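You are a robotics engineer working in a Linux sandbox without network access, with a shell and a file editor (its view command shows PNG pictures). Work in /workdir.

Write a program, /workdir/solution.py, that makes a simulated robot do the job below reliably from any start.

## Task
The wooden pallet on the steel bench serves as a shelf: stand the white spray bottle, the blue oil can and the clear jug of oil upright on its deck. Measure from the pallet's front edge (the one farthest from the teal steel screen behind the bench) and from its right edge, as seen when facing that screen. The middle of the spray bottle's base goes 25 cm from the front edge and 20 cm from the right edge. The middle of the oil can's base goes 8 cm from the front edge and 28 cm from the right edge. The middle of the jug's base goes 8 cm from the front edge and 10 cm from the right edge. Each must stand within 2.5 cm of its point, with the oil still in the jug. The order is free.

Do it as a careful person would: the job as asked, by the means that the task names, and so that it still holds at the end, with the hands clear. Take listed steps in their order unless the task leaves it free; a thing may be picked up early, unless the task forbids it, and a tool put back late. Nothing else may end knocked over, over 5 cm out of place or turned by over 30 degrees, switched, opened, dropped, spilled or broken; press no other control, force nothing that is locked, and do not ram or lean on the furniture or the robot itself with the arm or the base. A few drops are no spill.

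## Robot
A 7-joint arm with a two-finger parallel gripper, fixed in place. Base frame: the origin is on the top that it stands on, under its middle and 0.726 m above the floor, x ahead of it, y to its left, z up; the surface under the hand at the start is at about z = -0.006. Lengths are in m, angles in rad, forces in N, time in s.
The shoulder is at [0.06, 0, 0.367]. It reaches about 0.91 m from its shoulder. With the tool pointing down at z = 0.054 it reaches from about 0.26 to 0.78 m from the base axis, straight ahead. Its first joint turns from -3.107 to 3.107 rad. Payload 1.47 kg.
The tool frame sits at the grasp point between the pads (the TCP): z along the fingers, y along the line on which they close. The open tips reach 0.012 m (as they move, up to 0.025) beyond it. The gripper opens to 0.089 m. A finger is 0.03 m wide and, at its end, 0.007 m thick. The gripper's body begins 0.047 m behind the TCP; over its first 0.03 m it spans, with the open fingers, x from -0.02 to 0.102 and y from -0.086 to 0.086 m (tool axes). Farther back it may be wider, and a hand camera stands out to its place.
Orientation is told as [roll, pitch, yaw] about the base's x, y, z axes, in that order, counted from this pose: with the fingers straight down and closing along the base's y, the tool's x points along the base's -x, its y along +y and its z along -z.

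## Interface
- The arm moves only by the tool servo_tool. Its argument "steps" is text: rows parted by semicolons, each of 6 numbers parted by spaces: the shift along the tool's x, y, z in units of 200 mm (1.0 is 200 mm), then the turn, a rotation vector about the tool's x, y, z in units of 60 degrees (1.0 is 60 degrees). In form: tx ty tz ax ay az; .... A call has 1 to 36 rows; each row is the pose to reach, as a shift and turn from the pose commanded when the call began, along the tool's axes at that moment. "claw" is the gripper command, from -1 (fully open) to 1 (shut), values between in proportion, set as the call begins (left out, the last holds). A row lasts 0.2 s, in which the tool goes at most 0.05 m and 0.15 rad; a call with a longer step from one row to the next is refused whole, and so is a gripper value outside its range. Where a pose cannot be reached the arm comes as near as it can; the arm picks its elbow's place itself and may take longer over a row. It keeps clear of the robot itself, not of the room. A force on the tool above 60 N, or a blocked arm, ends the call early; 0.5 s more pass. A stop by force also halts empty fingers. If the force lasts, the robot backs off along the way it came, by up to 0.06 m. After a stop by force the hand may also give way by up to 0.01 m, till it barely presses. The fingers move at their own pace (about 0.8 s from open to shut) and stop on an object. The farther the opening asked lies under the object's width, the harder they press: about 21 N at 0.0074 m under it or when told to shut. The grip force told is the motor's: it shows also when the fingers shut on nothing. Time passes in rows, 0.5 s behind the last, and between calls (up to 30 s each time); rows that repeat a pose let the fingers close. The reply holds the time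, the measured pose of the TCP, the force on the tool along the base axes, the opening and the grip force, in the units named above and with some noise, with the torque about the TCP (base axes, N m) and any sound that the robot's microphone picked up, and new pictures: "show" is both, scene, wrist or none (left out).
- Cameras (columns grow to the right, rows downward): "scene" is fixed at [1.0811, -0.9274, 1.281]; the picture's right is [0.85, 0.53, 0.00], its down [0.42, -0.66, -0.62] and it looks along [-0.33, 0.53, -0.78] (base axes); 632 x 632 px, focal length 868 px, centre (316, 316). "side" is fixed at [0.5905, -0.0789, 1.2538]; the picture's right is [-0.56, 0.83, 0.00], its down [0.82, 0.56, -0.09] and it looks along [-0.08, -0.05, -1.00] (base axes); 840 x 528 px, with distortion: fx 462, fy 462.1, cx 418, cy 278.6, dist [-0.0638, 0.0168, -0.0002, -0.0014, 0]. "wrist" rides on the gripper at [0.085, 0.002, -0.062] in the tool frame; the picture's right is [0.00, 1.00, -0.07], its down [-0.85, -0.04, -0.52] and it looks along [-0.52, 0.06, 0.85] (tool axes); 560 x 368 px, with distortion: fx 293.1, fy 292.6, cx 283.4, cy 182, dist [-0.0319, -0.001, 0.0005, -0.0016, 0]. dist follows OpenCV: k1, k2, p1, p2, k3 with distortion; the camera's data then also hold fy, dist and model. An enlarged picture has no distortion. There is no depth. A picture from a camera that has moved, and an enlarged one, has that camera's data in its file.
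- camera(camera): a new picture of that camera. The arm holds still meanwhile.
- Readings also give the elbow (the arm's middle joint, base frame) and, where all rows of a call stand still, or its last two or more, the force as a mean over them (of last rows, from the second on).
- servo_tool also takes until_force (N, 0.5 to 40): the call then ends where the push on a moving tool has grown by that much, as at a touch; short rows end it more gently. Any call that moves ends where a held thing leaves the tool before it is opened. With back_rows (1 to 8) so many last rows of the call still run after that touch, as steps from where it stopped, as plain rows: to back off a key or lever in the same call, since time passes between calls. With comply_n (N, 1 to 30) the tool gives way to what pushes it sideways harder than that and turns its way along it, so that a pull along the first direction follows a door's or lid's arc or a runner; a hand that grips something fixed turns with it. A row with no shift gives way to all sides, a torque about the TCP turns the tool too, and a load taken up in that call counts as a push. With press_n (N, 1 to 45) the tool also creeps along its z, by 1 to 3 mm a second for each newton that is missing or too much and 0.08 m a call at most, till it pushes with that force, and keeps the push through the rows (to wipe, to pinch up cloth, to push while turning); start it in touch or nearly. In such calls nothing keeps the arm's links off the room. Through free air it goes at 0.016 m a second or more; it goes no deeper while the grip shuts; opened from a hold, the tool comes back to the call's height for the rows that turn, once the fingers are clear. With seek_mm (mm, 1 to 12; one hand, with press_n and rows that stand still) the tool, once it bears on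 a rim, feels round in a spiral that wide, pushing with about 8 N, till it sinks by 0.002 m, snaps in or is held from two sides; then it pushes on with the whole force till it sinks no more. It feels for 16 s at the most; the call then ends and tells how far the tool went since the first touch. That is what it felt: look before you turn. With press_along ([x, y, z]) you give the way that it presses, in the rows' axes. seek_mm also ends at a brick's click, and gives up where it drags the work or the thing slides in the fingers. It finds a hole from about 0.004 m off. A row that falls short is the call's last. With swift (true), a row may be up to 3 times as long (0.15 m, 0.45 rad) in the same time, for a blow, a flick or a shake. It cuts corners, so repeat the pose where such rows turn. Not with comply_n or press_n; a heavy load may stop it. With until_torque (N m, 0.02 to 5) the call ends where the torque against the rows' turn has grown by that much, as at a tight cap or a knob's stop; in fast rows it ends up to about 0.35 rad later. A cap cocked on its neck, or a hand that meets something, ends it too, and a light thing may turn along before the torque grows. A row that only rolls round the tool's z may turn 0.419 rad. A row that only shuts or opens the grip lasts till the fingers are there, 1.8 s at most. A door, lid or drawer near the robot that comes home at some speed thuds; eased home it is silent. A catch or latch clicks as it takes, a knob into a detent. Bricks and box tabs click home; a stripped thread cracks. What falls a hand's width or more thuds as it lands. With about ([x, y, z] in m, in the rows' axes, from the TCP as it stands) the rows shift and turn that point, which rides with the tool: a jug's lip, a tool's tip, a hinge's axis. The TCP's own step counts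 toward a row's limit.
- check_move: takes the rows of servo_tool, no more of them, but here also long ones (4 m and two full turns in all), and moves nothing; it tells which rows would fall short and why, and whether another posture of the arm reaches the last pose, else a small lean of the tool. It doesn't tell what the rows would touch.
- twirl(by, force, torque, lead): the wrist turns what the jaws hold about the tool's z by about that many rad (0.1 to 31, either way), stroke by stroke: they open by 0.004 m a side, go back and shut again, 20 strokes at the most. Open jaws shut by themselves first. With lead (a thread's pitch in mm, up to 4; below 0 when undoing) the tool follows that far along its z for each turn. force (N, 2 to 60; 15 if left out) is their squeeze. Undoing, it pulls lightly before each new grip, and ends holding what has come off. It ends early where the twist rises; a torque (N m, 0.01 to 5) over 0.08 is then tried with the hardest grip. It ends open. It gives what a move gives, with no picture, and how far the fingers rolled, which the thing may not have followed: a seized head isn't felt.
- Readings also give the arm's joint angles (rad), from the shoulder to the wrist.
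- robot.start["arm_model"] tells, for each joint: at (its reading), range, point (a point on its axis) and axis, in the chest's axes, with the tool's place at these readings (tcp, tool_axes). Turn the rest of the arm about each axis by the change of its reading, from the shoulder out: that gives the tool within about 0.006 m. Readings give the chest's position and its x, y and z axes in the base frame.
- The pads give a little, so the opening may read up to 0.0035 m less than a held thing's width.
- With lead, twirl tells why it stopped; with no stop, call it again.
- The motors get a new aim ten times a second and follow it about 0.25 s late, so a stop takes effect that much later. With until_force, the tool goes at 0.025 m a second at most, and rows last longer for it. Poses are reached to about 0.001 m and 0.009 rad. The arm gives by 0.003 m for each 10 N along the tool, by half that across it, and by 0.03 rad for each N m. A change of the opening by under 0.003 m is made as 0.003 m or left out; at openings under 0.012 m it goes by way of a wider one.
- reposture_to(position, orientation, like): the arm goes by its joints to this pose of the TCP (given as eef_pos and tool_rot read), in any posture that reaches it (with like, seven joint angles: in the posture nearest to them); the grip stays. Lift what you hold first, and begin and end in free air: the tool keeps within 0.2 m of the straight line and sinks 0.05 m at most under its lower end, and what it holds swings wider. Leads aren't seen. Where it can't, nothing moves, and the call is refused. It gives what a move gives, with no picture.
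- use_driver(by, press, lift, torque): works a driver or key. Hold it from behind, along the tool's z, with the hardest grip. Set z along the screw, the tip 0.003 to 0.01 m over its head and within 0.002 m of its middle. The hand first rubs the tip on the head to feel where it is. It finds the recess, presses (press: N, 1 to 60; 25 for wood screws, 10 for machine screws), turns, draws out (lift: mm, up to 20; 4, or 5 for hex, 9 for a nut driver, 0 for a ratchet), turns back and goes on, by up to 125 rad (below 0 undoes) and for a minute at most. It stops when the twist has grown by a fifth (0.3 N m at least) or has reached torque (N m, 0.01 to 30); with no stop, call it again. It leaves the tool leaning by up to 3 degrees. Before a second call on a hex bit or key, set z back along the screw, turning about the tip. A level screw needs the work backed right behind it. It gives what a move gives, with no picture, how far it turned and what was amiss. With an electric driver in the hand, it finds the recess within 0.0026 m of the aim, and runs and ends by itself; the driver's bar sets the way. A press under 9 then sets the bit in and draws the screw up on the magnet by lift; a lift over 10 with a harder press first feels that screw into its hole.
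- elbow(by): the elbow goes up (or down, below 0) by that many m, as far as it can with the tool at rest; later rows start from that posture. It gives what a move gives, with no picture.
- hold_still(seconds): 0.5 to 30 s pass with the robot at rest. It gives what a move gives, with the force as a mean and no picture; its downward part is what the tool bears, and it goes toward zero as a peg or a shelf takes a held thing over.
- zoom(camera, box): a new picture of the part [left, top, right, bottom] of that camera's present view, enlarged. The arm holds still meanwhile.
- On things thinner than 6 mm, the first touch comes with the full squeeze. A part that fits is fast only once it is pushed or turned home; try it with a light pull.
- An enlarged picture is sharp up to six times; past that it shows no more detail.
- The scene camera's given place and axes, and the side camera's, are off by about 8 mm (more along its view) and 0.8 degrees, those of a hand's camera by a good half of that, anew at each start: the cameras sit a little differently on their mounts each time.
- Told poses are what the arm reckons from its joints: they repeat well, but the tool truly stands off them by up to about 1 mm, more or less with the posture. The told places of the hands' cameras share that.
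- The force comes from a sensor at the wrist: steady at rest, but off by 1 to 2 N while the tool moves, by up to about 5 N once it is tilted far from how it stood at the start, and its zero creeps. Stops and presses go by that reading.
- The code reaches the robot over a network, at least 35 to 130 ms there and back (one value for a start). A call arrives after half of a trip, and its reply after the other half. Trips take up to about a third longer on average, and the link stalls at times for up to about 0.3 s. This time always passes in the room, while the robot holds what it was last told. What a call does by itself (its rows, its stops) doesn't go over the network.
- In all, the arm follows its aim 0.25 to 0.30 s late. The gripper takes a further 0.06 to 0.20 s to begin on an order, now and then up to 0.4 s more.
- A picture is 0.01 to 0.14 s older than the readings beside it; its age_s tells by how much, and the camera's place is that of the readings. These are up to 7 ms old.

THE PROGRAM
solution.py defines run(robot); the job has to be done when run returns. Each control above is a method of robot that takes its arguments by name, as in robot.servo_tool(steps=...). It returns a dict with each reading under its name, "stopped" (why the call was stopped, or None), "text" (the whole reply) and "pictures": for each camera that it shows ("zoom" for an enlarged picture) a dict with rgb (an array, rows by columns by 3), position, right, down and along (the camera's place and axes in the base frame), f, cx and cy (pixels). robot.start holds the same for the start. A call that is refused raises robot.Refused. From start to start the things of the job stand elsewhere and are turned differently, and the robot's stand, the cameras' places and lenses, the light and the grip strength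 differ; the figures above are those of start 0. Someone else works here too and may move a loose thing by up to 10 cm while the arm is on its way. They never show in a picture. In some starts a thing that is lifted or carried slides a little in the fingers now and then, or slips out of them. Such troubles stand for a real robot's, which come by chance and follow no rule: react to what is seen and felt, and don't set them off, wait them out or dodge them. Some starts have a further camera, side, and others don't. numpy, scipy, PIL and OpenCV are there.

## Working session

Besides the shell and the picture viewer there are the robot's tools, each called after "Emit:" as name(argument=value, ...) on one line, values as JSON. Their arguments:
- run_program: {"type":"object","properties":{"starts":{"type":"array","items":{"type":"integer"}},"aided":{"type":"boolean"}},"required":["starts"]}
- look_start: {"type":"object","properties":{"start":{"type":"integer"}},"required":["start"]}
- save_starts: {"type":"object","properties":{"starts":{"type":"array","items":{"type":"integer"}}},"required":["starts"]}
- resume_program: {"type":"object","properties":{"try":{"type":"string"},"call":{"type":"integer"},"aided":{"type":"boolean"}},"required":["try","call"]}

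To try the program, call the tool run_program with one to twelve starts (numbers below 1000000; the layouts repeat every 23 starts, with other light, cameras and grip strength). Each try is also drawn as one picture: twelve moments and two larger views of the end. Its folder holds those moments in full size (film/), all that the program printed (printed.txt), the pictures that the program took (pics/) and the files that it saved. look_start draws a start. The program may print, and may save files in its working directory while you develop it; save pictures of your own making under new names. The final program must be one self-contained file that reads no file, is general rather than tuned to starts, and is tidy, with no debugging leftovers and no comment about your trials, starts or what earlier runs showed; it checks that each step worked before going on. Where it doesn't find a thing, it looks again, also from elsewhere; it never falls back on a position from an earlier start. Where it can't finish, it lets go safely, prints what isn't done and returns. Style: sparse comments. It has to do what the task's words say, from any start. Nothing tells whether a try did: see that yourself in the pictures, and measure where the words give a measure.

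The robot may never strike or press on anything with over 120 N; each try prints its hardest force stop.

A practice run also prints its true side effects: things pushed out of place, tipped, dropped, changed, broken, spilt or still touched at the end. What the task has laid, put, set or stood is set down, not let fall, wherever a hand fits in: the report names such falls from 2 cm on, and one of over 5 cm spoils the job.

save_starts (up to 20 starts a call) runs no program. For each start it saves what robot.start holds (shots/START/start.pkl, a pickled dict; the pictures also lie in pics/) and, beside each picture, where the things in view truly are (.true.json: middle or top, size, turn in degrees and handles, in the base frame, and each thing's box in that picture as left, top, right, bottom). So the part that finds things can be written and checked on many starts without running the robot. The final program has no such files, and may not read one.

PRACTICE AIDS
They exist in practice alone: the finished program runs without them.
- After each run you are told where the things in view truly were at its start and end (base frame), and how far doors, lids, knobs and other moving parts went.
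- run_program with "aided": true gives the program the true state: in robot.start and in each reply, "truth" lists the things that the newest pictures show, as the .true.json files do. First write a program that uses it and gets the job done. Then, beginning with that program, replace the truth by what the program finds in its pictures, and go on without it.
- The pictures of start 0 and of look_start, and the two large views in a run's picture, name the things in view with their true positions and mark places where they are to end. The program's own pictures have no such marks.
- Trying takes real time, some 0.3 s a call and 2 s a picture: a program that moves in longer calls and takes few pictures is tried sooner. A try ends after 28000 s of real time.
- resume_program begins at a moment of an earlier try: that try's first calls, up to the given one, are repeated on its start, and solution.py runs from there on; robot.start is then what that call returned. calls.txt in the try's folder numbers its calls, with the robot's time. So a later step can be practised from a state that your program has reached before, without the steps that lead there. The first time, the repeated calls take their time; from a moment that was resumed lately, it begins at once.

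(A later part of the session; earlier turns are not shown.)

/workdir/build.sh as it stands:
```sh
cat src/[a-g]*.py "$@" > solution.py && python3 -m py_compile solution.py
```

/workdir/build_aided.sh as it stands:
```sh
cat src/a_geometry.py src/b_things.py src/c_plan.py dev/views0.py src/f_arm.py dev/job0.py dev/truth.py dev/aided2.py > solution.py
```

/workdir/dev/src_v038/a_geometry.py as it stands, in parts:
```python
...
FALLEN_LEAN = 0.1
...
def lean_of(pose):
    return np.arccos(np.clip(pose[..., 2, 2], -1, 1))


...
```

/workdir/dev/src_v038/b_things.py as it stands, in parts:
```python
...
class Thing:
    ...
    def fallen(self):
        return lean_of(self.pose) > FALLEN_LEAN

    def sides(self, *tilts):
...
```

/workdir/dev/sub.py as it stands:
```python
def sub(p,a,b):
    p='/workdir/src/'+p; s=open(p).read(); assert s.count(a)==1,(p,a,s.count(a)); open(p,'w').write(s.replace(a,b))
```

```bash
cd /workdir && cat > /tmp/e.py <<'E'
exec(open('dev/sub.py').read())
sub('b_things.py','''        return lean_of(self.pose) > FALLEN_LEAN
''','''        return self.pose is not None and lean_of(self.pose) > FALLEN_LEAN
''')
E
python3 /tmp/e.py && sh build.sh dev/trace.py; cat src/f_arm.py src/e1_calibrate.py src/e2_pallet.py
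```

```text
# ---------------------------------------------------------------- moving the arm

LONGEST_LEG = (0.9, 0.9, 1.2, 1.0, 1.6, 1.2, 3.2)


class Setback(Exception):
    """A step didn't go as planned."""


class Arm:
    def __init__(self, robot):
        self.robot = robot
        self.chain = Chain(robot.start)
        self.note(robot.start)
        self.tare = self.force

    def note(self, reply, aim=None):
        rotation = Rotation.from_euler("xyz", reply["tool_rot"]).as_matrix() @ POINTING_DOWN
        self.tool = make_pose(rotation, reply["eef_pos"])
        self.angles = np.array(reply["joint angles"])
        self.opening, self.grip = reply["gripper_width"], reply["gripper_force"]
        self.force = np.array(reply.get("mean force", reply["contact_force"]))
        self.twist = self.tool[:3, 2] @ reply["moment"]
        self.stopped = reply["stopped"]
        self.arrived = (aim is not None and not self.stopped
                        and np.linalg.norm(origin(aim) - origin(self.tool)) < 0.008
                        and np.linalg.norm(turn_between(aim, self.tool)) < 0.05)
        self.aim = aim if self.arrived else self.tool

    def move(self, path, **options):
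        """Go through the poses, one to a row; tells whether the last was reached."""
        for first in range(0, len(path), 36):
            rows = np.linalg.inv(self.aim) @ np.array(path[first:first + 36])
            rows = np.c_[origin(rows) / 0.2, turn_between(np.eye(4), rows) / (np.pi / 3)]
            steps = "; ".join(" ".join(f"{value:.5f}" for value in row) for row in rows)
            self.note(self.robot.servo_tool(steps=steps, **options), path[first + len(rows) - 1])
            if not self.arrived:
                break
        return self.arrived

    def set_opening(self, opening):
        self.move([self.aim] * 3, claw=float(np.clip(1 - 2 * opening / FULL_OPENING, -1, 1)))

    def weigh(self, tare=False):
        self.note(self.robot.hold_still(seconds=0.5), self.aim)
        if tare:
            self.tare = self.force
        return -self.force[2]

    def mean_twist(self):
        """The torque about the fingers' direction."""
        twists = []
        for _ in range(4):
            self.weigh()
            twists.append(self.twist)
        return np.mean(twists)

    def give_way(self, most_steps):
        """Step aside till nothing leans on the open jaws any more."""
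        across, step = unit(self.aim[:3, 1] * [1, 1, 0]), 0.0
        for _ in range(most_steps):
            self.weigh()
            push = (self.force - self.tare) @ across
            if abs(push) < 0.55:
                break
            too_far = push * step < 0
            step = -step / 2 if too_far else 0.004 * np.sign(push)
            self.move([shift(step * across) @ self.aim])
            if too_far:
                break

    def work_free(self, back_off):
        """Draw the open jaws off a neck by steps, giving way as it leans on them; tells whether it stayed behind."""
        opening = self.opening
        for steps in (5, 2):
            for _ in range(steps):
                self.move(line(self.aim, shift(back_off / 5) @ self.aim, step=0.004))
                self.give_way(3)
            self.set_opening(0)
            width = self.opening
            self.set_opening(opening)
            if not 0.002 < width < 0.026:
                break
        return width < 0.026

    def repose(self, angles):
        pose = self.chain.tool_pose(angles[None])[0]
        orientation = Rotation.from_matrix(pose[:3, :3] @ POINTING_DOWN).as_euler("xyz")
        try:
            self.note(self.robot.reposture_to(position=origin(pose).tolist(), orientation=orientation.tolist(),
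                                              like=angles.tolist()), pose)
        except self.robot.Refused:
            return False
        if not self.arrived:
            raise Setback(f"the arm didn't get to its posture ({self.stopped})")
        return True

    def travel(self, room, posture):
        """Go to a posture by the joints, by way of higher ones where the straight way isn't clear."""
        def higher(angles):
            tool = self.chain.tool_pose(angles[None])
            lift = 0.2 * UP + (self.chain.shoulder - origin(tool[0])) * [0.1, 0.1, 0]
            return [self.chain.solve(shift(lift) @ tool, angles[None])[0][0],
                    np.array([self.chain.bearing(origin(tool[0])), -0.1, 0, 1.6, 0, 1.0, 0])]

        def least_gap(way):
            between = np.vstack([np.linspace(a, b, 16)[1:] for a, b in zip(way, way[1:])])
            return min(room.arm_gap(between, self.opening).min(), enough)

        for fewest_stops in (0, 3):
            here = self.angles
            enough = min(0.03, room.arm_gap(np.array([here, posture]), self.opening).min() - 0.004)
            stops = higher(here) + higher(posture)[::-1]
            ways = [[here, *via, posture] for count in range(fewest_stops, 5) for via in combinations(stops, count)]
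            way = max(ways, key=least_gap)
            if least_gap(way) < min(LEAST_GAP, enough):
                return False
            legs = [angles for a, b in zip(way, way[1:])
                    for angles in np.linspace(a, b, 2 + int(np.max(np.abs(b - a) / LONGEST_LEG)))[1:]]
            if all(self.repose(angles) for angles in legs):
                return True
        return False

    def rise(self, room):
        """Take the empty hand back and then up to the height of travel, drawing it in where the arm is too short."""
        inward = unit((self.chain.shoulder - origin(self.aim)) * [1, 1, 0])
        back, drawn = np.array(list(product((0.05, 0.025, 0), (0, 0.03, 0.06, 0.1, 0.16, -0.05)))).T
        corners = self.aim @ shift(np.outer(back, -UP))
        path = line(self.aim, corners) + line(corners, raised(shift(np.outer(drawn, inward)) @ corners))
        _, gap = room.follow(np.tile(self.angles, (len(corners), 1)), path, self.opening)
        self.move([poses[np.argmax(np.minimum(gap, 0.02))] for poses in path])


def climb(score, spread, draws=1500, rounds=12, brood=200):
    """The parameters with the highest score, and that score, by ever narrower random draws about zero."""
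    random, spread = np.random.default_rng(0), np.asarray(spread, float)
    tries = np.vstack([0 * spread, spread * random.standard_normal((draws, len(spread)))])
    scores = score(tries)
    for step in range(rounds):
        kept = np.argsort(-scores)[:24]
        a, b, c = tries[kept[random.integers(len(kept), size=(3, brood))]]
        young = a + 0.5 * (b - c) + 0.3 * 0.75 ** step * spread * random.standard_normal(a.shape)
        tries, scores = np.vstack([tries[kept], young]), np.r_[scores[kept], score(young)]
    return tries[np.argmax(scores)], scores.max()


def posed(poses, strokes):
    return transform(poses, strokes.reshape(-1, 3)).reshape(poses.shape[:-2] + strokes.shape)


def matching_rays(views):
    """For pairs of views, the rays of the features that both show, in each camera's axes."""
    sift, features, pairs = cv2.SIFT_create(1500, contrastThreshold=0.02), [], []
    for view in views:
        points, looks = sift.detectAndCompute(cv2.cvtColor(view.rgb, cv2.COLOR_RGB2GRAY), view.free.astype(np.uint8))
        if len(points) > 10:
            features.append((view, unit(view.rays(cv2.KeyPoint_convert(points) - 0.25)), looks))
    for (a, rays_a, looks_a), (b, rays_b, looks_b) in combinations(features, 2):
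        matches = cv2.BFMatcher().knnMatch(looks_a, looks_b, 2)
        i, j = np.array([(best.queryIdx, best.trainIdx) for best, second in matches
                         if best.distance < 0.75 * second.distance], int).reshape(-1, 2).T
        meet = np.abs((unit(np.cross(origin(b.pose) - origin(a.pose), rays_a[i])) * rays_b[j]).sum(1)) < 0.05
        if meet.sum() >= 8:
            pairs.append((a, b, rays_a[i[meet]] @ a.pose[:3, :3], rays_b[j[meet]] @ b.pose[:3, :3]))
    return pairs


def mount_correction(views):
    """How the camera truly sits: shifted till the fingers fit their picture, turned till the views agree."""
    def finger_edges(view):
        inner, outer = view.opening / 2, view.opening / 2 + 0.0075
        return np.vstack([posed(view.tool, [1, side, 1] * strokes_along(
            0.003, (-0.015, inner, -0.024), (-0.015, inner, 0.0115), (0.015, inner, 0.0115), (0.015, outer, 0.0115),
            (0.015, outer, -0.004))) for side in (1, -1)])

    def finger_match(offsets):
        return sum(view.edge_match(view.raw_edges, posed(shift(-offsets @ view.told[:3, :3].T), strokes)).mean(1)
                   for view, strokes in fingers)

    def correction(rotvec):
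        return shift(tips) @ turn(rotvec) @ shift(offset - tips)

    def misses(rotvec):
        found = [rotvec / 0.008]
        for a, b, rays_a, rays_b in pairs:
            pose_a, pose_b = a.told @ correction(rotvec), b.told @ correction(rotvec)
            rays_a, rays_b = rays_a @ pose_a[:3, :3].T, rays_b @ pose_b[:3, :3].T
            across_a, across_b = (np.cross(origin(pose_b) - origin(pose_a), rays) for rays in (rays_a, rays_b))
            found.append((across_a * rays_b).sum(1) / np.sqrt((across_a ** 2 + across_b ** 2).sum(1) + 1e-9) / 0.002)
        return np.concatenate(found)

    for view in views:
        view.adjust(np.eye(4), np.zeros(3))
    fingers, pairs = [(view, finger_edges(view)) for view in views], matching_rays(views)
    offset = climb(finger_match, [0.003, 0.003, 0.007], draws=4000)[0]
    tips = origin(views[0].inverse @ views[0].tool)
    return correction(least_squares(misses, np.zeros(3), loss="cauchy", x_scale=0.008).x)


# ---------------------------------------------------------------- finding the pallet

WOOD_TINT = np.array([0.0, 0.28, 0.07])


def spot_pallet(views, cell=0.008, reach=1.4):
    """The pallet, roughly, and how well its boards match a map of bright, warm surfaces at the deck's height."""
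    axis = np.arange(-reach, reach, cell)
    grid = np.dstack([*np.meshgrid(axis, axis), np.full((len(axis), len(axis)), PALLET_HEIGHT - 0.005)])
    total, weight = np.zeros((2,) + grid.shape[:2], np.float32)
    for view in views:
        pixels = view.project(grid)
        seen = sample(view.free, pixels)
        total += seen * sample(view.colours["wood"], pixels)
        weight += seen
    chart = total / (weight + 1e-3)

    x, y = np.meshgrid(np.arange(-45, 6) * cell, np.arange(-8, 45) * cell)
    wood = np.any([(near < y) & (y < far) for near, far in BOARDS], axis=0) & (x < 0)
    around = [(y < 0) & (x < 0), (y > 0) & (x < -0.06) & ~wood, x > 0]
    pattern = (wood / wood.sum() - np.mean([area / area.sum() for area in around], axis=0)).astype(np.float32)
    found = []
    for yaw in range(0, 360, 3):
        rotation = cv2.getRotationMatrix2D((reach / cell, reach / cell), yaw, 1)
        match = cv2.matchTemplate(cv2.warpAffine(chart, rotation, chart.shape), pattern / 2, cv2.TM_CCORR)
        _, quality, _, (column, row) = cv2.minMaxLoc(match)
        found.append((turn(np.radians(yaw) * UP) @ shift(grid[row, column] - [x[0, 0], y[0, 0], 0]), quality))
    return max(found, key=lambda entry: entry[1])


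def fit_pallet(views, pallet):
    """The pallet as its front and right edges show it, and how well the worse of them matches."""
    sides = [(strokes_along(0.007, (-0.34, 0, 0), (0, 0, 0)), np.array([0, -0.008, 0])),
             (strokes_along(0.004, (0, 0, 0), (0, BOARDS[1][1], 0)), np.array([0.008, 0, 0]))]

    def match(view, poses, kind, edge, outward):
        inside, outside = (sample(view.colours["wood"], view.project(transform(poses, edge[:, 0] + way * outward)))
                           for way in (-1, 1))
        return (view.edge_match(view.edges[kind], posed(poses, edge)) + (inside - outside) / 2).mean(1)

    def matches(poses, kind):
        return np.mean([[match(view, poses, kind, *side) for side in sides] for view in views], axis=0)

    def changed(changes):
        return pallet @ upright(changes[..., :3], changes[..., 3])

    for kind, spread in (("soft", (0.03, 0.012, 0.005, 0.025)), ("sharp", (0.002, 0.002, 0.002, 0.006))):
        pallet = changed(climb(lambda changes: matches(changed(changes), kind).sum(0), spread, draws=4000)[0])
    return pallet, matches(pallet[None], "sharp").min()


def colour_cast(views, pallet):
    """Half of the wood's departure from its usual tint is put down to the camera and the light."""
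    points = transform(pallet, np.array(list(product(np.linspace(-0.34, -0.02, 20), (0.02, 0.06, 0.11, 0.16), [0]))))
    tint = np.vstack([sample(view.tint, view.project(points))[sample(view.free, view.project(points)) > 0.99]
                      for view in views])
    return (np.median(tint, axis=0) - WOOD_TINT) * [0, 0.5, 0.5]
```

Emit:
run_program(starts=[3467])

```text
start 3467: the program ran to its end; ended at 474 s after 221 calls; force stops 0; side effects: none; picture: runs/040_start3467/film.png
truly, at the start (base frame, m): spray bottle middle [0.181, -0.162, 0.131], turned -97.0 degrees; front of the pallet top [0.408, -0.063, 0.126], turned -97.0 degrees; oil can middle [0.075, 0.356, 0.083], turned -2.0 degrees; oil jug middle [0.04, -0.405, 0.069], turned -97.0 degrees; lined carton right flap middle [0.464, 0.119, 0.233], turned to 256.0 degrees (shut 0.0, open 256.0); spray bottle trigger middle [0.185, -0.126, 0.221], turned to -0.0 degrees (shut 0.0, open 20.0); paper wrapper middle [0.37, 0.194, 0.162], its own corners [[0.36, 0.242, 0.167], [0.361, 0.147, 0.167], [0.381, 0.145, 0.154], [0.384, 0.241, 0.154]], 28% lying open; paper wrapper middle [0.432, 0.193, 0.162], its own corners [[0.444, 0.144, 0.164], [0.44, 0.238, 0.164], [0.421, 0.241, 0.157], [0.418, 0.145, 0.156]], 28% lying open; paper wrapper middle [0.34, 0.194, 0.162], its own corners [[0.352, 0.145, 0.163], [0.348, 0.24, 0.163], [0.329, 0.243, 0.156], [0.326, 0.147, 0.156]], 29% lying open; paper wrapper middle [0.462, 0.193, 0.162], its own corners [[0.451, 0.241, 0.165], [0.453, 0.146, 0.164], [0.473, 0.144, 0.152], [0.476, 0.239, 0.153]], 29% lying open; paper wrapper middle [0.386, 0.194, 0.141], its own corners [[0.374, 0.242, 0.146], [0.375, 0.146, 0.146], [0.399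, 0.145, 0.134], [0.399, 0.241, 0.136]], 28% lying open; paper wrapper middle [0.419, 0.193, 0.142], its own corners [[0.429, 0.145, 0.147], [0.428, 0.24, 0.147], [0.407, 0.241, 0.134], [0.407, 0.145, 0.134]], 29% lying open; paper wrapper middle [0.358, 0.194, 0.141], its own corners [[0.37, 0.145, 0.146], [0.369, 0.241, 0.146], [0.345, 0.242, 0.134], [0.346, 0.146, 0.136]], 29% lying open; paper wrapper middle [0.446, 0.193, 0.141], its own corners [[0.434, 0.241, 0.144], [0.435, 0.146, 0.144], [0.461, 0.144, 0.135], [0.46, 0.241, 0.137]], 29% lying open; paper wrapper middle [0.324, 0.194, 0.141], its own corners [[0.313, 0.242, 0.146], [0.314, 0.147, 0.145], [0.338, 0.146, 0.135], [0.337, 0.242, 0.136]], 30% lying open; paper wrapper middle [0.481, 0.192, 0.142], its own corners [[0.491, 0.144, 0.147], [0.49, 0.239, 0.147], [0.468, 0.241, 0.133], [0.468, 0.145, 0.135]], 28% lying open
truly, at the end (base frame, m): spray bottle middle [0.47, -0.085, 0.261], turned -40.0 degrees; front of the pallet top [0.408, -0.063, 0.126], turned -97.0 degrees; oil can middle [0.288, 0.024, 0.213], turned -28.0 degrees; oil jug middle [0.305, -0.17, 0.199], turned -9.0 degrees; spray bottle trigger middle [0.442, -0.061, 0.351], turned to -0.0 degrees (shut 0.0, open 20.0); lined carton right flap middle [0.464, 0.119, 0.233], turned to 256.0 degrees (shut 0.0, open 256.0); lined carton near flap middle [0.243, 0.277, 0.271], turned to 186.0 degrees (shut 0.0, open 186.0); paper wrapper middle [0.37, 0.194, 0.162], its own corners [[0.36, 0.242, 0.167], [0.361, 0.147, 0.167], [0.381, 0.145, 0.154], [0.384, 0.241, 0.154]], 28% lying open; paper wrapper middle [0.34, 0.194, 0.162], its own corners [[0.352, 0.145, 0.163], [0.348, 0.24, 0.163], [0.329, 0.243, 0.156], [0.326, 0.147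, 0.156]], 29% lying open; paper wrapper middle [0.432, 0.193, 0.162], its own corners [[0.444, 0.144, 0.164], [0.44, 0.238, 0.164], [0.421, 0.241, 0.157], [0.418, 0.145, 0.156]], 28% lying open; paper wrapper middle [0.358, 0.194, 0.141], its own corners [[0.37, 0.145, 0.146], [0.369, 0.241, 0.146], [0.345, 0.242, 0.134], [0.346, 0.146, 0.136]], 29% lying open; paper wrapper middle [0.324, 0.194, 0.141], its own corners [[0.313, 0.242, 0.146], [0.314, 0.147, 0.145], [0.338, 0.146, 0.135], [0.337, 0.242, 0.136]], 30% lying open; paper wrapper middle [0.386, 0.194, 0.141], its own corners [[0.374, 0.242, 0.146], [0.375, 0.146, 0.146], [0.399, 0.145, 0.134], [0.399, 0.241, 0.136]], 28% lying open; paper wrapper middle [0.462, 0.193, 0.162], its own corners [[0.451, 0.241, 0.165], [0.453, 0.146, 0.164], [0.473, 0.144, 0.152], [0.476, 0.239, 0.153]], 29% lying open; plastic liner bag middle [0.45, 0.302, 0.28]; paper wrapper middle [0.419, 0.193, 0.142], its own corners [[0.429, 0.145, 0.147], [0.428, 0.24, 0.147], [0.407, 0.241, 0.134], [0.407, 0.145, 0.134]], 29% lying open
truly, parts that move: lined carton right flap turns from 0 (shut) to 256 (open) degrees: 256 at the start, 256 to 256 on the way, 256 at the end; spray bottle trigger turns from 0 (shut) to 20 (open) degrees: -0 at the start, -0 to -0 on the way, -0 at the end; lined carton far flap turns from 0 (shut) to 152 (open) degrees: 152 at the start, 152 to 152 on the way, 152 at the end; lined carton left flap turns from 0 (shut) to 178 (open) degrees: 178 at the start, 178 to 178 on the way, 178 at the end; lined carton near flap turns from 0 (shut) to 186 (open) degrees: 186 at the start, 186 to 186 on the way, 186 at the end; flapped carton near flap turns from 0 (shut) to 186 (open) degrees: 186 at the start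, 186 to 186 on the way, 186 at the end; small carton near flap turns from 0 (shut) to 172 (open) degrees: 172 at the start, 172 to 172 on the way, 172 at the end; small carton left flap turns from 0 (shut) to 120 (open) degrees: 2 at the start, 2 to 2 on the way, 2 at the end
The spray bottle stands 1 mm from its point.
The oil can stands 1 mm from its point.
The jug stands 2 mm from its point.
```

```bash
cd /workdir && sh build.sh && wc -l solution.py && awk 'length>120' solution.py; grep -n "open(\|pickle\|truth\|imwrite\|Spy" solution.py; python3 -m pyflakes solution.py 2>&1 | head; cat dev/truth.py; python3 -c "
import random
random.seed(11)
l=list(range(23)); random.shuffle(l)
print([23*random.randrange(300,40000)+k for k in l], l)"
```

```text
1660 solution.py
python3.13: No module named pyflakes
def true_pallet(tr):
    p = {x['name']: x for x in tr}['front of the pallet']
    return upright(p['top'], np.radians(p['yaw'])) @ shift([0.215, -0.1845, 0])
def true_pose(tr, name):
    t = {x['name']: x for x in tr}['oil jug' if name == 'jug' else name]; sc = np.ones(3)
    if name == 'oil can': sc = np.array(t['size']) / [.1847, .078, .185]
    off = {'oil can': .027 * sc[0], 'jug': -.0145, 'spray bottle': .003}[name]
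    return upright([*t['centre'][:2], t['foot_top_z'][0]], np.radians(t['yaw'])) @ shift([off, 0, 0]), sc

def errs(p, s, c, j):
    """each (x, y, deg) as told; returns errors in mm from the visible-edge goals"""
    import numpy as np
    def R(d): d=np.radians(d); return np.array([[np.cos(d),-np.sin(d)],[np.sin(d),np.cos(d)]])
    corner=np.array(p[:2])+R(p[2])@[.215,-.1845]; out=[]
    for t,o,g in ((s,.003,(.25,.2)),(c,.027,(.08,.28)),(j,-.0145,(.08,.1))):
        b=np.array(t[:2])+R(t[2])@[o,0]; l=R(p[2]).T@(b-corner); out.append(np.round(1e3*(l-[-g[1],g[0]])))
    return out
[29522, 803339, 102116, 96649, 60649, 293603, 371565, 910719, 52237, 706199, 498710, 670912, 897679, 301309, 789393, 359091, 450276, 760225, 13839, 135007, 696255, 426184, 620048] [13, 18, 19, 3, 21, 8, 0, 11, 4, 7, 1, 2, 12, 9, 10, 15, 5, 6, 16, 20, 22, 17, 14]
```

Emit:
run_program(starts=[29522,803339,102116,96649,60649,293603,371565,910719,52237,706199,498710,670912])

```text
start 29522: the program ran to its end; ended at 384 s after 180 calls; force stops 0; side effects: none; picture: runs/041_start29522/film.png
truly, at the start (base frame, m): spray bottle middle [0.406, -0.47, 0.125], turned 135.0 degrees; front of the pallet top [0.066, -0.647, 0.12], turned 134.0 degrees; oil can middle [0.573, -0.579, 0.081], turned -142.0 degrees; oil jug middle [0.266, -0.333, 0.063], turned 138.0 degrees; spray bottle trigger middle [0.432, -0.496, 0.216], turned to -0.0 degrees (shut 0.0, open 20.0)
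truly, at the end (base frame, m): spray bottle middle [0.009, -0.681, 0.255], turned 110.0 degrees; front of the pallet top [0.066, -0.647, 0.12], turned 134.0 degrees; oil can middle [0.213, -0.614, 0.211], turned -169.0 degrees; oil jug middle [0.06, -0.479, 0.193], turned 105.0 degrees; spray bottle trigger middle [0.022, -0.716, 0.346], turned to -0.0 degrees (shut 0.0, open 20.0); lined carton near flap middle [0.433, -0.739, 0.265], turned to 186.0 degrees (shut 0.0, open 186.0); lined carton right flap middle [0.17, -0.807, 0.228], turned to 256.0 degrees (shut 0.0, open 256.0); paper wrapper middle [0.306, -0.76, 0.156], its own corners [[0.262, -0.738, 0.157], [0.336, -0.796, 0.157], [0.351, -0.783, 0.15], [0.279, -0.719, 0.15]], 29% lying open; paper wrapper middle [0.287, -0.783, 0.157], its own corners [[0.331, -0.806, 0.161], [0.257, -0.746, 0.161], [0.243, -0.76, 0.148], [0.315, -0.823, 0.148]], 28% lying open; paper wrapper middle [0.295, -0.774, 0.136], its own corners [[0.25, -0.752, 0.14], [0.324, -0.812, 0.14], [0.34, -0.795, 0.128], [0.266, -0.734, 0.13]], 29% lying open; paper wrapper middle [0.277, -0.795, 0.136], its own corners [[0.321, -0.817, 0.14], [0.247, -0.756, 0.14], [0.231, -0.774, 0.129], [0.305, -0.835, 0.13]], 28% lying open; paper wrapper middle [0.247, -0.829, 0.156], its own corners [[0.202, -0.808, 0.158], [0.277, -0.865, 0.158], [0.291, -0.852, 0.151], [0.219, -0.789, 0.151]], 28% lying open; paper wrapper middle [0.255, -0.819, 0.136], its own corners [[0.212, -0.797, 0.142], [0.286, -0.857, 0.141], [0.3, -0.842, 0.128], [0.227, -0.78, 0.129]], 29% lying open; paper wrapper middle [0.228, -0.853, 0.156], its own corners [[0.272, -0.875, 0.16], [0.198, -0.816, 0.159], [0.183, -0.83, 0.146], [0.254, -0.893, 0.148]], 29% lying open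; paper wrapper middle [0.238, -0.841, 0.135], its own corners [[0.283, -0.862, 0.139], [0.208, -0.802, 0.139], [0.191, -0.821, 0.129], [0.265, -0.882, 0.131]], 29% lying open; loose paper wrapper middle [0.302, -0.546, 0.0], its own corners [[0.349, -0.564, -0.005], [0.269, -0.509, -0.006], [0.25, -0.538, -0.009], [0.329, -0.592, -0.007]], 38% lying open
truly, parts that move: spray bottle trigger turns from 0 (shut) to 20 (open) degrees: -0 at the start, -0 to -0 on the way, -0 at the end; lined carton near flap turns from 0 (shut) to 186 (open) degrees: 186 at the start, 186 to 186 on the way, 186 at the end; lined carton right flap turns from 0 (shut) to 256 (open) degrees: 256 at the start, 256 to 256 on the way, 256 at the end; waste carton right flap turns from 0 (shut) to 174 (open) degrees: 174 at the start, 174 to 174 on the way, 174 at the end
The spray bottle stands 2 mm from its point.
The oil can stands 2 mm from its point.
The jug stands 3 mm from its point.

start 803339: the program ran to its end; ended at 286 s after 140 calls; force stops 0; side effects: none; picture: runs/041_start803339/film.png
truly, at the start (base frame, m): spray bottle middle [0.379, 0.235, 0.131], turned -145.0 degrees; front of the pallet top [0.833, 0.126, 0.126], turned -141.0 degrees; oil can middle [0.514, 0.421, 0.09], turned -52.0 degrees; oil jug middle [0.356, 0.063, 0.069], turned -147.0 degrees; flapped carton left flap middle [0.426, -0.254, 0.125], turned to 130.0 degrees (shut 0.0, open 130.0); crumpled plastic bag middle [0.336, -0.323, 0.118]; flapped carton near flap middle [0.258, -0.188, 0.09], turned to 186.0 degrees (shut 0.0, open 186.0); rusty steel sleeve middle [0.513, -0.188, 0.089], turned -139.0 degrees; steel sleeve middle [0.517, -0.138, 0.087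], turned -152.0 degrees; steel sleeve middle [0.438, -0.15, 0.05], turned 71.0 degrees; steel sleeve middle [0.48, -0.191, 0.062], turned 66.0 degrees; steel sleeve middle [0.493, -0.163, 0.063], turned 13.0 degrees; steel sleeve middle [0.511, -0.08, 0.071], turned 13.0 degrees; steel sleeve middle [0.517, -0.128, 0.064], turned -16.0 degrees; steel sleeve middle [0.501, -0.054, 0.066], turned 66.0 degrees; steel sleeve middle [0.478, -0.116, 0.047], turned -114.0 degrees
truly, at the end (base frame, m): spray bottle middle [0.864, 0.066, 0.261], turned -162.0 degrees; front of the pallet top [0.833, 0.126, 0.126], turned -141.0 degrees; oil can middle [0.809, 0.275, 0.22], turned -73.0 degrees; oil jug middle [0.663, 0.127, 0.199], turned -148.0 degrees; spray bottle trigger middle [0.899, 0.077, 0.351], turned to -0.0 degrees (shut 0.0, open 20.0); lined carton right flap middle [1.001, 0.216, 0.233], turned to 256.0 degrees (shut 0.0, open 256.0); paper wrapper middle [0.965, 0.356, 0.162], its own corners [[0.94, 0.314, 0.163], [1.004, 0.383, 0.163], [0.992, 0.399, 0.156], [0.922, 0.333, 0.156]], 29% lying open; lined carton near flap middle [0.955, 0.484, 0.271], turned to 186.0 degrees (shut 0.0, open 186.0); paper wrapper middle [0.954, 0.368, 0.141], its own corners [[0.98, 0.41, 0.146], [0.914, 0.342, 0.145], [0.93, 0.324, 0.135], [0.997, 0.392, 0.136]], 30% lying open; paper wrapper middle [0.987, 0.335, 0.162], its own corners [[1.014, 0.377, 0.167], [0.948, 0.308, 0.167], [0.961, 0.293, 0.154], [1.029, 0.359, 0.154]], 28% lying open; paper wrapper middle [0.978, 0.343, 0.141], its own corners [[0.952, 0.301, 0.146], [1.019, 0.37, 0.146], [1.003, 0.387, 0.134], [0.936, 0.319, 0.136]], 29% lying open; paper wrapper middle [0.998, 0.324, 0.141], its own corners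 [[1.024, 0.366, 0.146], [0.957, 0.298, 0.146], [0.973, 0.28, 0.134], [1.04, 0.349, 0.136]], 28% lying open; paper wrapper middle [1.03, 0.291, 0.162], its own corners [[1.004, 0.248, 0.164], [1.068, 0.318, 0.164], [1.056, 0.334, 0.157], [0.987, 0.267, 0.156]], 28% lying open; paper wrapper middle [1.021, 0.301, 0.142], its own corners [[0.994, 0.259, 0.147], [1.06, 0.328, 0.147], [1.046, 0.343, 0.134], [0.979, 0.275, 0.134]], 29% lying open; loose paper wrapper middle [0.752, 0.37, 0.005], its own corners [[0.773, 0.415, 0.001], [0.712, 0.34, 0.0], [0.739, 0.318, -0.004], [0.8, 0.393, -0.001]], 38% lying open; paper wrapper middle [1.051, 0.27, 0.162], its own corners [[1.078, 0.312, 0.165], [1.012, 0.243, 0.164], [1.025, 0.228, 0.152], [1.094, 0.293, 0.153]], 29% lying open
truly, parts that move: flapped carton left flap turns from 0 (shut) to 130 (open) degrees: 130 at the start, 130 to 130 on the way, 130 at the end; flapped carton near flap turns from 0 (shut) to 186 (open) degrees: 186 at the start, 186 to 186 on the way, 186 at the end; spray bottle trigger turns from 0 (shut) to 20 (open) degrees: -0 at the start, -0 to -0 on the way, -0 at the end; lined carton right flap turns from 0 (shut) to 256 (open) degrees: 256 at the start, 256 to 256 on the way, 256 at the end; small carton near flap turns from 0 (shut) to 172 (open) degrees: 172 at the start, 172 to 172 on the way, 172 at the end; lined carton near flap turns from 0 (shut) to 186 (open) degrees: 186 at the start, 186 to 186 on the way, 186 at the end
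The spray bottle stands 1 mm from its point.
The oil can stands 0 mm from its point.
The jug stands 0 mm from its point.

start 102116: the program ran to its end; ended at 377 s after 172 calls; force stops 0; side effects: none; picture: runs/041_start102116/film.png
truly, at the start (base frame, m): spray bottle middle [0.483, -0.434, 0.126], turned 138.0 degrees; front of the pallet top [0.132, -0.704, 0.122], turned 135.0 degrees; oil can middle [0.598, -0.614, 0.08], turned -138.0 degrees; oil jug middle [0.209, -0.395, 0.064], turned 134.0 degrees; steel sleeve middle [0.007, -0.407, 0.061], turned -30.0 degrees; steel sleeve middle [-0.02, -0.413, 0.067], turned -84.0 degrees; steel sleeve middle [-0.078, -0.413, 0.082], turned 111.0 degrees
truly, at the end (base frame, m): spray bottle middle [0.076, -0.742, 0.256], turned 95.0 degrees; front of the pallet top [0.132, -0.704, 0.122], turned 135.0 degrees; oil can middle [0.275, -0.663, 0.21], turned -156.0 degrees; oil jug middle [0.118, -0.536, 0.194], turned 122.0 degrees; spray bottle trigger middle [0.079, -0.779, 0.347], turned to -0.0 degrees (shut 0.0, open 20.0); lined carton near flap middle [0.501, -0.783, 0.267], turned to 186.0 degrees (shut 0.0, open 186.0); lined carton right flap middle [0.241, -0.86, 0.229], turned to 256.0 degrees (shut 0.0, open 256.0); paper wrapper middle [0.376, -0.808, 0.157], its own corners [[0.331, -0.788, 0.158], [0.407, -0.843, 0.158], [0.421, -0.83, 0.151], [0.347, -0.768, 0.151]], 29% lying open; paper wrapper middle [0.386, -0.796, 0.137], its own corners [[0.431, -0.816, 0.141], [0.356, -0.759, 0.141], [0.34, -0.776, 0.13], [0.416, -0.836, 0.131]], 30% lying open; paper wrapper middle [0.358, -0.832, 0.158], its own corners [[0.402, -0.854, 0.162], [0.326, -0.796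, 0.162], [0.312, -0.811, 0.149], [0.386, -0.871, 0.149]], 28% lying open; paper wrapper middle [0.365, -0.822, 0.137], its own corners [[0.32, -0.802, 0.141], [0.395, -0.86, 0.141], [0.411, -0.842, 0.129], [0.335, -0.783, 0.131]], 29% lying open; paper wrapper middle [0.348, -0.844, 0.137], its own corners [[0.393, -0.865, 0.141], [0.317, -0.807, 0.141], [0.301, -0.825, 0.13], [0.377, -0.883, 0.132]], 28% lying open; paper wrapper middle [0.319, -0.88, 0.157], its own corners [[0.273, -0.859, 0.159], [0.35, -0.914, 0.159], [0.364, -0.901, 0.152], [0.29, -0.84, 0.152]], 28% lying open; paper wrapper middle [0.327, -0.869, 0.137], its own corners [[0.282, -0.848, 0.143], [0.359, -0.906, 0.142], [0.372, -0.89, 0.129], [0.297, -0.831, 0.13]], 29% lying open; loose paper wrapper middle [0.364, -0.595, 0.001], its own corners [[0.412, -0.61, -0.004], [0.33, -0.559, -0.005], [0.312, -0.588, -0.008], [0.393, -0.64, -0.006]], 38% lying open; paper wrapper middle [0.3, -0.904, 0.157], its own corners [[0.345, -0.925, 0.161], [0.269, -0.868, 0.16], [0.255, -0.882, 0.147], [0.328, -0.943, 0.149]], 29% lying open
truly, parts that move: spray bottle trigger turns from 0 (shut) to 20 (open) degrees: -0 at the start, -0 to -0 on the way, -0 at the end; lined carton near flap turns from 0 (shut) to 186 (open) degrees: 186 at the start, 186 to 186 on the way, 186 at the end; lined carton right flap turns from 0 (shut) to 256 (open) degrees: 256 at the start, 256 to 256 on the way, 256 at the end; waste carton right flap turns from 0 (shut) to 174 (open) degrees: 174 at the start, 174 to 174 on the way, 174 at the end
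The spray bottle stands 1 mm from its point.
The oil can stands 1 mm from its point.
The jug stands 3 mm from its point.

start 96649: the program ran to its end; ended at 287 s after 141 calls; force stops 0; side effects: none; picture: runs/041_start96649/film.png
truly, at the start (base frame, m): spray bottle middle [0.394, 0.345, 0.126], turned -131.0 degrees; front of the pallet top [0.763, 0.256, 0.121], turned -131.0 degrees; oil can middle [0.517, 0.53, 0.08], turned -46.0 degrees; oil jug middle [0.173, 0.292, 0.064], turned -133.0 degrees; flapped carton left flap middle [0.434, -0.194, 0.12], turned to 130.0 degrees (shut 0.0, open 130.0); rusty steel sleeve middle [0.491, -0.073, 0.084], turned -128.0 degrees; steel sleeve middle [0.487, -0.024, 0.082], turned -142.0 degrees; steel sleeve middle [0.459, -0.082, 0.057], turned 77.0 degrees; crumpled plastic bag middle [0.358, -0.278, 0.114]; steel sleeve middle [0.467, -0.052, 0.058], turned 23.0 degrees; steel sleeve middle [0.485, -0.014, 0.06], turned -5.0 degrees; steel sleeve middle [0.412, -0.049, 0.045], turned 81.0 degrees; steel sleeve middle [0.47, 0.032, 0.067], turned 23.0 degrees; steel sleeve middle [0.534, 0.001, 0.072], turned -79.0 degrees; flapped carton near flap middle [0.257, -0.16, 0.085], turned to 186.0 degrees (shut 0.0, open 186.0); steel sleeve middle [0.503, -0.051, 0.045], turned -101.0 degrees
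truly, at the end (base frame, m): spray bottle middle [0.805, 0.202, 0.256], turned -177.0 degrees; front of the pallet top [0.763, 0.256, 0.121], turned -131.0 degrees; oil can middle [0.712, 0.395, 0.21], turned -63.0 degrees; oil jug middle [0.594, 0.237, 0.194], turned -177.0 degrees; spray bottle trigger middle [0.842, 0.204, 0.347], turned to -0.0 degrees (shut 0.0, open 20.0); lined carton right flap middle [0.911, 0.376, 0.228], turned to 256.0 degrees (shut 0.0, open 256.0); paper wrapper middle [0.85, 0.507, 0.157], its own corners [[0.832, 0.46, 0.158], [0.882, 0.54, 0.158], [0.868, 0.554, 0.151], [0.812, 0.476, 0.151]], 29% lying open; lined carton near flap middle [0.815, 0.63, 0.266], turned to 186.0 degrees (shut 0.0, open 186.0); paper wrapper middle [0.836, 0.516, 0.137], its own corners [[0.854, 0.562, 0.141], [0.802, 0.483, 0.14], [0.82, 0.468, 0.13], [0.874, 0.548, 0.131]], 30% lying open; paper wrapper middle [0.875, 0.49, 0.157], its own corners [[0.893, 0.536, 0.162], [0.841, 0.456, 0.162], [0.857, 0.444, 0.149], [0.912, 0.522, 0.149]], 28% lying open; paper wrapper middle [0.887, 0.481, 0.137], its own corners [[0.905, 0.528, 0.141], [0.852, 0.448, 0.141], [0.871, 0.433, 0.13], [0.925, 0.513, 0.131]], 28% lying open; paper wrapper middle [0.925, 0.455, 0.157], its own corners [[0.908, 0.408, 0.159], [0.957, 0.488, 0.159], [0.943, 0.502, 0.152], [0.887, 0.423, 0.151]], 28% lying open; paper wrapper middle [0.914, 0.462, 0.137], its own corners [[0.896, 0.416, 0.142], [0.948, 0.496, 0.142], [0.932, 0.509, 0.129], [0.878, 0.43, 0.13]], 29% lying open; loose paper wrapper middle [0.637, 0.48, 0.001], its own corners [[0.65, 0.528, -0.004], [0.604, 0.444, -0.005], [0.634, 0.427, -0.009], [0.68, 0.512, -0.006]], 38% lying open; paper wrapper middle [0.95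, 0.438, 0.157], its own corners [[0.968, 0.484, 0.161], [0.917, 0.405, 0.16], [0.932, 0.392, 0.147], [0.988, 0.469, 0.149]], 29% lying open; paper wrapper middle [0.892, 0.6, 0.137], its own corners [[0.909, 0.647, 0.139], [0.857, 0.567, 0.139], [0.878, 0.552, 0.13], [0.93, 0.632, 0.134]], 29% lying open
truly, parts that move: flapped carton left flap turns from 0 (shut) to 130 (open) degrees: 130 at the start, 130 to 130 on the way, 130 at the end; flapped carton near flap turns from 0 (shut) to 186 (open) degrees: 186 at the start, 186 to 186 on the way, 186 at the end; spray bottle trigger turns from 0 (shut) to 20 (open) degrees: -0 at the start, -0 to -0 on the way, -0 at the end; lined carton right flap turns from 0 (shut) to 256 (open) degrees: 256 at the start, 256 to 256 on the way, 256 at the end; lined carton near flap turns from 0 (shut) to 186 (open) degrees: 186 at the start, 186 to 186 on the way, 186 at the end
The spray bottle stands 1 mm from its point.
The oil can stands 1 mm from its point.
The jug stands 3 mm from its point.

start 60649: the program ran to its end; ended at 361 s after 179 calls; force stops 0; side effects: none; picture: runs/041_start60649/film.png
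truly, at the start (base frame, m): spray bottle middle [0.678, -0.216, 0.127], turned 176.0 degrees; front of the pallet top [0.689, -0.453, 0.122], turned 176.0 degrees; oil can middle [0.87, -0.028, 0.086], turned -90.0 degrees; oil jug middle [0.238, 0.015, 0.065], turned 174.0 degrees; flapped carton left flap middle [0.132, -0.455, 0.121], turned to 130.0 degrees (shut 0.0, open 130.0); steel sleeve middle [0.276, -0.4, 0.083], turned 162.0 degrees; rusty steel sleeve middle [0.237, -0.431, 0.085], turned 176.0 degrees; steel sleeve middle [0.312, -0.354, 0.068], turned -33.0 degrees; flapped carton near flap middle [0.054, -0.292, 0.086], turned to 186.0 degrees (shut 0.0, open 186.0); crumpled plastic bag middle [0.019, -0.445, 0.115]; steel sleeve middle [0.242, -0.399, 0.059], turned -33.0 degrees; steel sleeve middle [0.283, -0.393, 0.061], turned -61.0 degrees; steel sleeve middle [0.324, -0.329, 0.062], turned 21.0 degrees; steel sleeve middle [0.212, -0.41, 0.058], turned 21.0 degrees; steel sleeve middle [0.322, -0.425, 0.073], turned -135.0 degrees
truly, at the end (base frame, m): spray bottle middle [0.668, -0.513, 0.257], turned 155.0 degrees; front of the pallet top [0.689, -0.453, 0.122], turned 176.0 degrees; oil can middle [0.77, -0.327, 0.216], turned -122.0 degrees; oil jug middle [0.566, -0.337, 0.195], turned 166.0 degrees; spray bottle trigger middle [0.702, -0.529, 0.348], turned to -0.0 degrees (shut 0.0, open 20.0); lined carton right flap middle [0.873, -0.5, 0.229], turned to 256.0 degrees (shut 0.0, open 256.0); paper wrapper middle [0.942, -0.373, 0.158], its own corners [[0.895, -0.387, 0.159], [0.988, -0.38, 0.159], [0.991, -0.36, 0.152], [0.895, -0.361, 0.152]], 29% lying open; lined carton near flap middle [1.021, -0.272, 0.267],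 turned to 186.0 degrees (shut 0.0, open 186.0); paper wrapper middle [0.942, -0.357, 0.138], its own corners [[0.99, -0.344, 0.142], [0.895, -0.349, 0.141], [0.894, -0.373, 0.131], [0.99, -0.368, 0.132]], 30% lying open; paper wrapper middle [0.944, -0.403, 0.158], its own corners [[0.992, -0.391, 0.163], [0.897, -0.397, 0.163], [0.896, -0.417, 0.15], [0.991, -0.415, 0.15]], 28% lying open; paper wrapper middle [0.943, -0.391, 0.138], its own corners [[0.895, -0.405, 0.142], [0.991, -0.4, 0.142], [0.991, -0.376, 0.13], [0.895, -0.381, 0.132]], 29% lying open; paper wrapper middle [0.944, -0.419, 0.138], its own corners [[0.992, -0.405, 0.142], [0.897, -0.411, 0.142], [0.896, -0.434, 0.131], [0.992, -0.43, 0.132]], 28% lying open; paper wrapper middle [0.945, -0.465, 0.158], its own corners [[0.898, -0.479, 0.16], [0.991, -0.471, 0.16], [0.994, -0.451, 0.153], [0.897, -0.453, 0.152]], 28% lying open; paper wrapper middle [0.945, -0.452, 0.138], its own corners [[0.897, -0.464, 0.143], [0.993, -0.459, 0.143], [0.993, -0.438, 0.13], [0.897, -0.442, 0.131]], 29% lying open; loose paper wrapper middle [0.795, -0.218, 0.002], its own corners [[0.841, -0.2, -0.003], [0.746, -0.213, -0.004], [0.75, -0.248, -0.008], [0.846, -0.234, -0.005]], 38% lying open; paper wrapper middle [0.947, -0.495, 0.158], its own corners [[0.995, -0.482, 0.162], [0.9, -0.488, 0.161], [0.898, -0.508, 0.148], [0.994, -0.507, 0.15]], 29% lying open
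truly, parts that move: flapped carton left flap turns from 0 (shut) to 130 (open) degrees: 130 at the start, 130 to 130 on the way, 130 at the end; flapped carton near flap turns from 0 (shut) to 186 (open) degrees: 186 at the start, 186 to 186 on the way, 186 at the end; spray bottle trigger turns from 0 (shut) to 20 (open) degrees: -0 at the start, -0 to -0 on the way, -0 at the end; lined carton right flap turns from 0 (shut) to 256 (open) degrees: 256 at the start, 256 to 256 on the way, 256 at the end; lined carton near flap turns from 0 (shut) to 186 (open) degrees: 186 at the start, 186 to 186 on the way, 186 at the end; small carton near flap turns from 0 (shut) to 172 (open) degrees: 172 at the start, 172 to 172 on the way, 172 at the end
jug: the jug isn't where it was
The spray bottle stands 6 mm from its point.
The oil can stands 6 mm from its point.
The jug stands 0 mm from its point.

start 293603: the program ran to its end; ended at 340 s after 161 calls; force stops 0; side effects: none; picture: runs/041_start293603/film.png
truly, at the start (base frame, m): spray bottle middle [0.395, 0.209, 0.131], turned -139.0 degrees; front of the pallet top [0.766, 0.168, 0.126], turned -135.0 degrees; oil can middle [0.52, 0.341, 0.094], turned -50.0 degrees; oil jug middle [0.297, 0.3, 0.068], turned -136.0 degrees; spray bottle trigger middle [0.422, 0.233, 0.221], turned to -0.0 degrees (shut 0.0, open 20.0)
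truly, at the end (base frame, m): spray bottle middle [0.801, 0.11, 0.261], turned 167.0 degrees; front of the pallet top [0.766, 0.168, 0.126], turned -135.0 degrees; oil can middle [0.736, 0.259, 0.224], turned 88.0 degrees; oil jug middle [0.596, 0.161, 0.198], turned 173.0 degrees; spray bottle trigger middle [0.837, 0.102, 0.351], turned to -0.0 degrees (shut 0.0, open 20.0); lined carton right flap middle [0.922, 0.276, 0.233], turned to 256.0 degrees (shut 0.0, open 256.0); paper wrapper middle [0.872, 0.411, 0.161], its own corners [[0.851, 0.366, 0.163], [0.907, 0.442, 0.163], [0.894, 0.457, 0.155], [0.831, 0.383, 0.155]], 29% lying open; lined carton near flap middle [0.847, 0.537, 0.271], turned to 186.0 degrees (shut 0.0, open 186.0); paper wrapper middle [0.859, 0.422, 0.141], its own corners [[0.88, 0.466, 0.145], [0.822, 0.391, 0.145], [0.84, 0.375, 0.134], [0.899, 0.451, 0.135]], 30% lying open; paper wrapper middle [0.895, 0.393, 0.162], its own corners [[0.917, 0.437, 0.166], [0.859, 0.362, 0.166], [0.874, 0.348, 0.154], [0.935, 0.421, 0.153]], 28% lying open; paper wrapper middle [0.886, 0.4, 0.141], its own corners [[0.865, 0.355, 0.145], [0.924, 0.43, 0.145], [0.906, 0.446, 0.133], [0.846, 0.371, 0.136]], 29% lying open; paper wrapper middle [0.907, 0.383, 0.141], its own corners [[0.928, 0.428, 0.145], [0.87, 0.352, 0.145], [0.888, 0.337, 0.134], [0.947, 0.412, 0.136]], 28% lying open; paper wrapper middle [0.943, 0.353, 0.161], its own corners [[0.922, 0.308, 0.164], [0.978, 0.385, 0.163], [0.964, 0.399, 0.156], [0.903, 0.325, 0.156]], 28% lying open; paper wrapper middle [0.933, 0.362, 0.141], its own corners [[0.911, 0.318, 0.147], [0.969, 0.393, 0.146], [0.954, 0.407, 0.134], [0.894, 0.332, 0.134]], 29% lying open; paper wrapper middle [0.967,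 0.335, 0.161], its own corners [[0.988, 0.38, 0.165], [0.931, 0.304, 0.164], [0.945, 0.29, 0.151], [1.006, 0.363, 0.153]], 29% lying open; loose paper wrapper middle [0.658, 0.401, 0.005], its own corners [[0.674, 0.448, 0.0], [0.622, 0.367, 0.0], [0.651, 0.349, -0.004], [0.703, 0.43, -0.002]], 38% lying open
truly, parts that move: spray bottle trigger turns from 0 (shut) to 20 (open) degrees: -0 at the start, -0 to -0 on the way, -0 at the end; flapped carton left flap turns from 0 (shut) to 130 (open) degrees: 130 at the start, 130 to 130 on the way, 130 at the end; flapped carton right flap turns from 0 (shut) to 178 (open) degrees: 178 at the start, 178 to 178 on the way, 178 at the end; lined carton right flap turns from 0 (shut) to 256 (open) degrees: 256 at the start, 256 to 256 on the way, 256 at the end; small carton near flap turns from 0 (shut) to 172 (open) degrees: 172 at the start, 172 to 172 on the way, 172 at the end; lined carton near flap turns from 0 (shut) to 186 (open) degrees: 186 at the start, 186 to 186 on the way, 186 at the end
The spray bottle stands 2 mm from its point.
The oil can stands 2 mm from its point.
The jug stands 1 mm from its point.

start 371565: the program ran to its end; ended at 277 s after 137 calls; force stops 0; side effects: none; picture: runs/041_start371565/film.png
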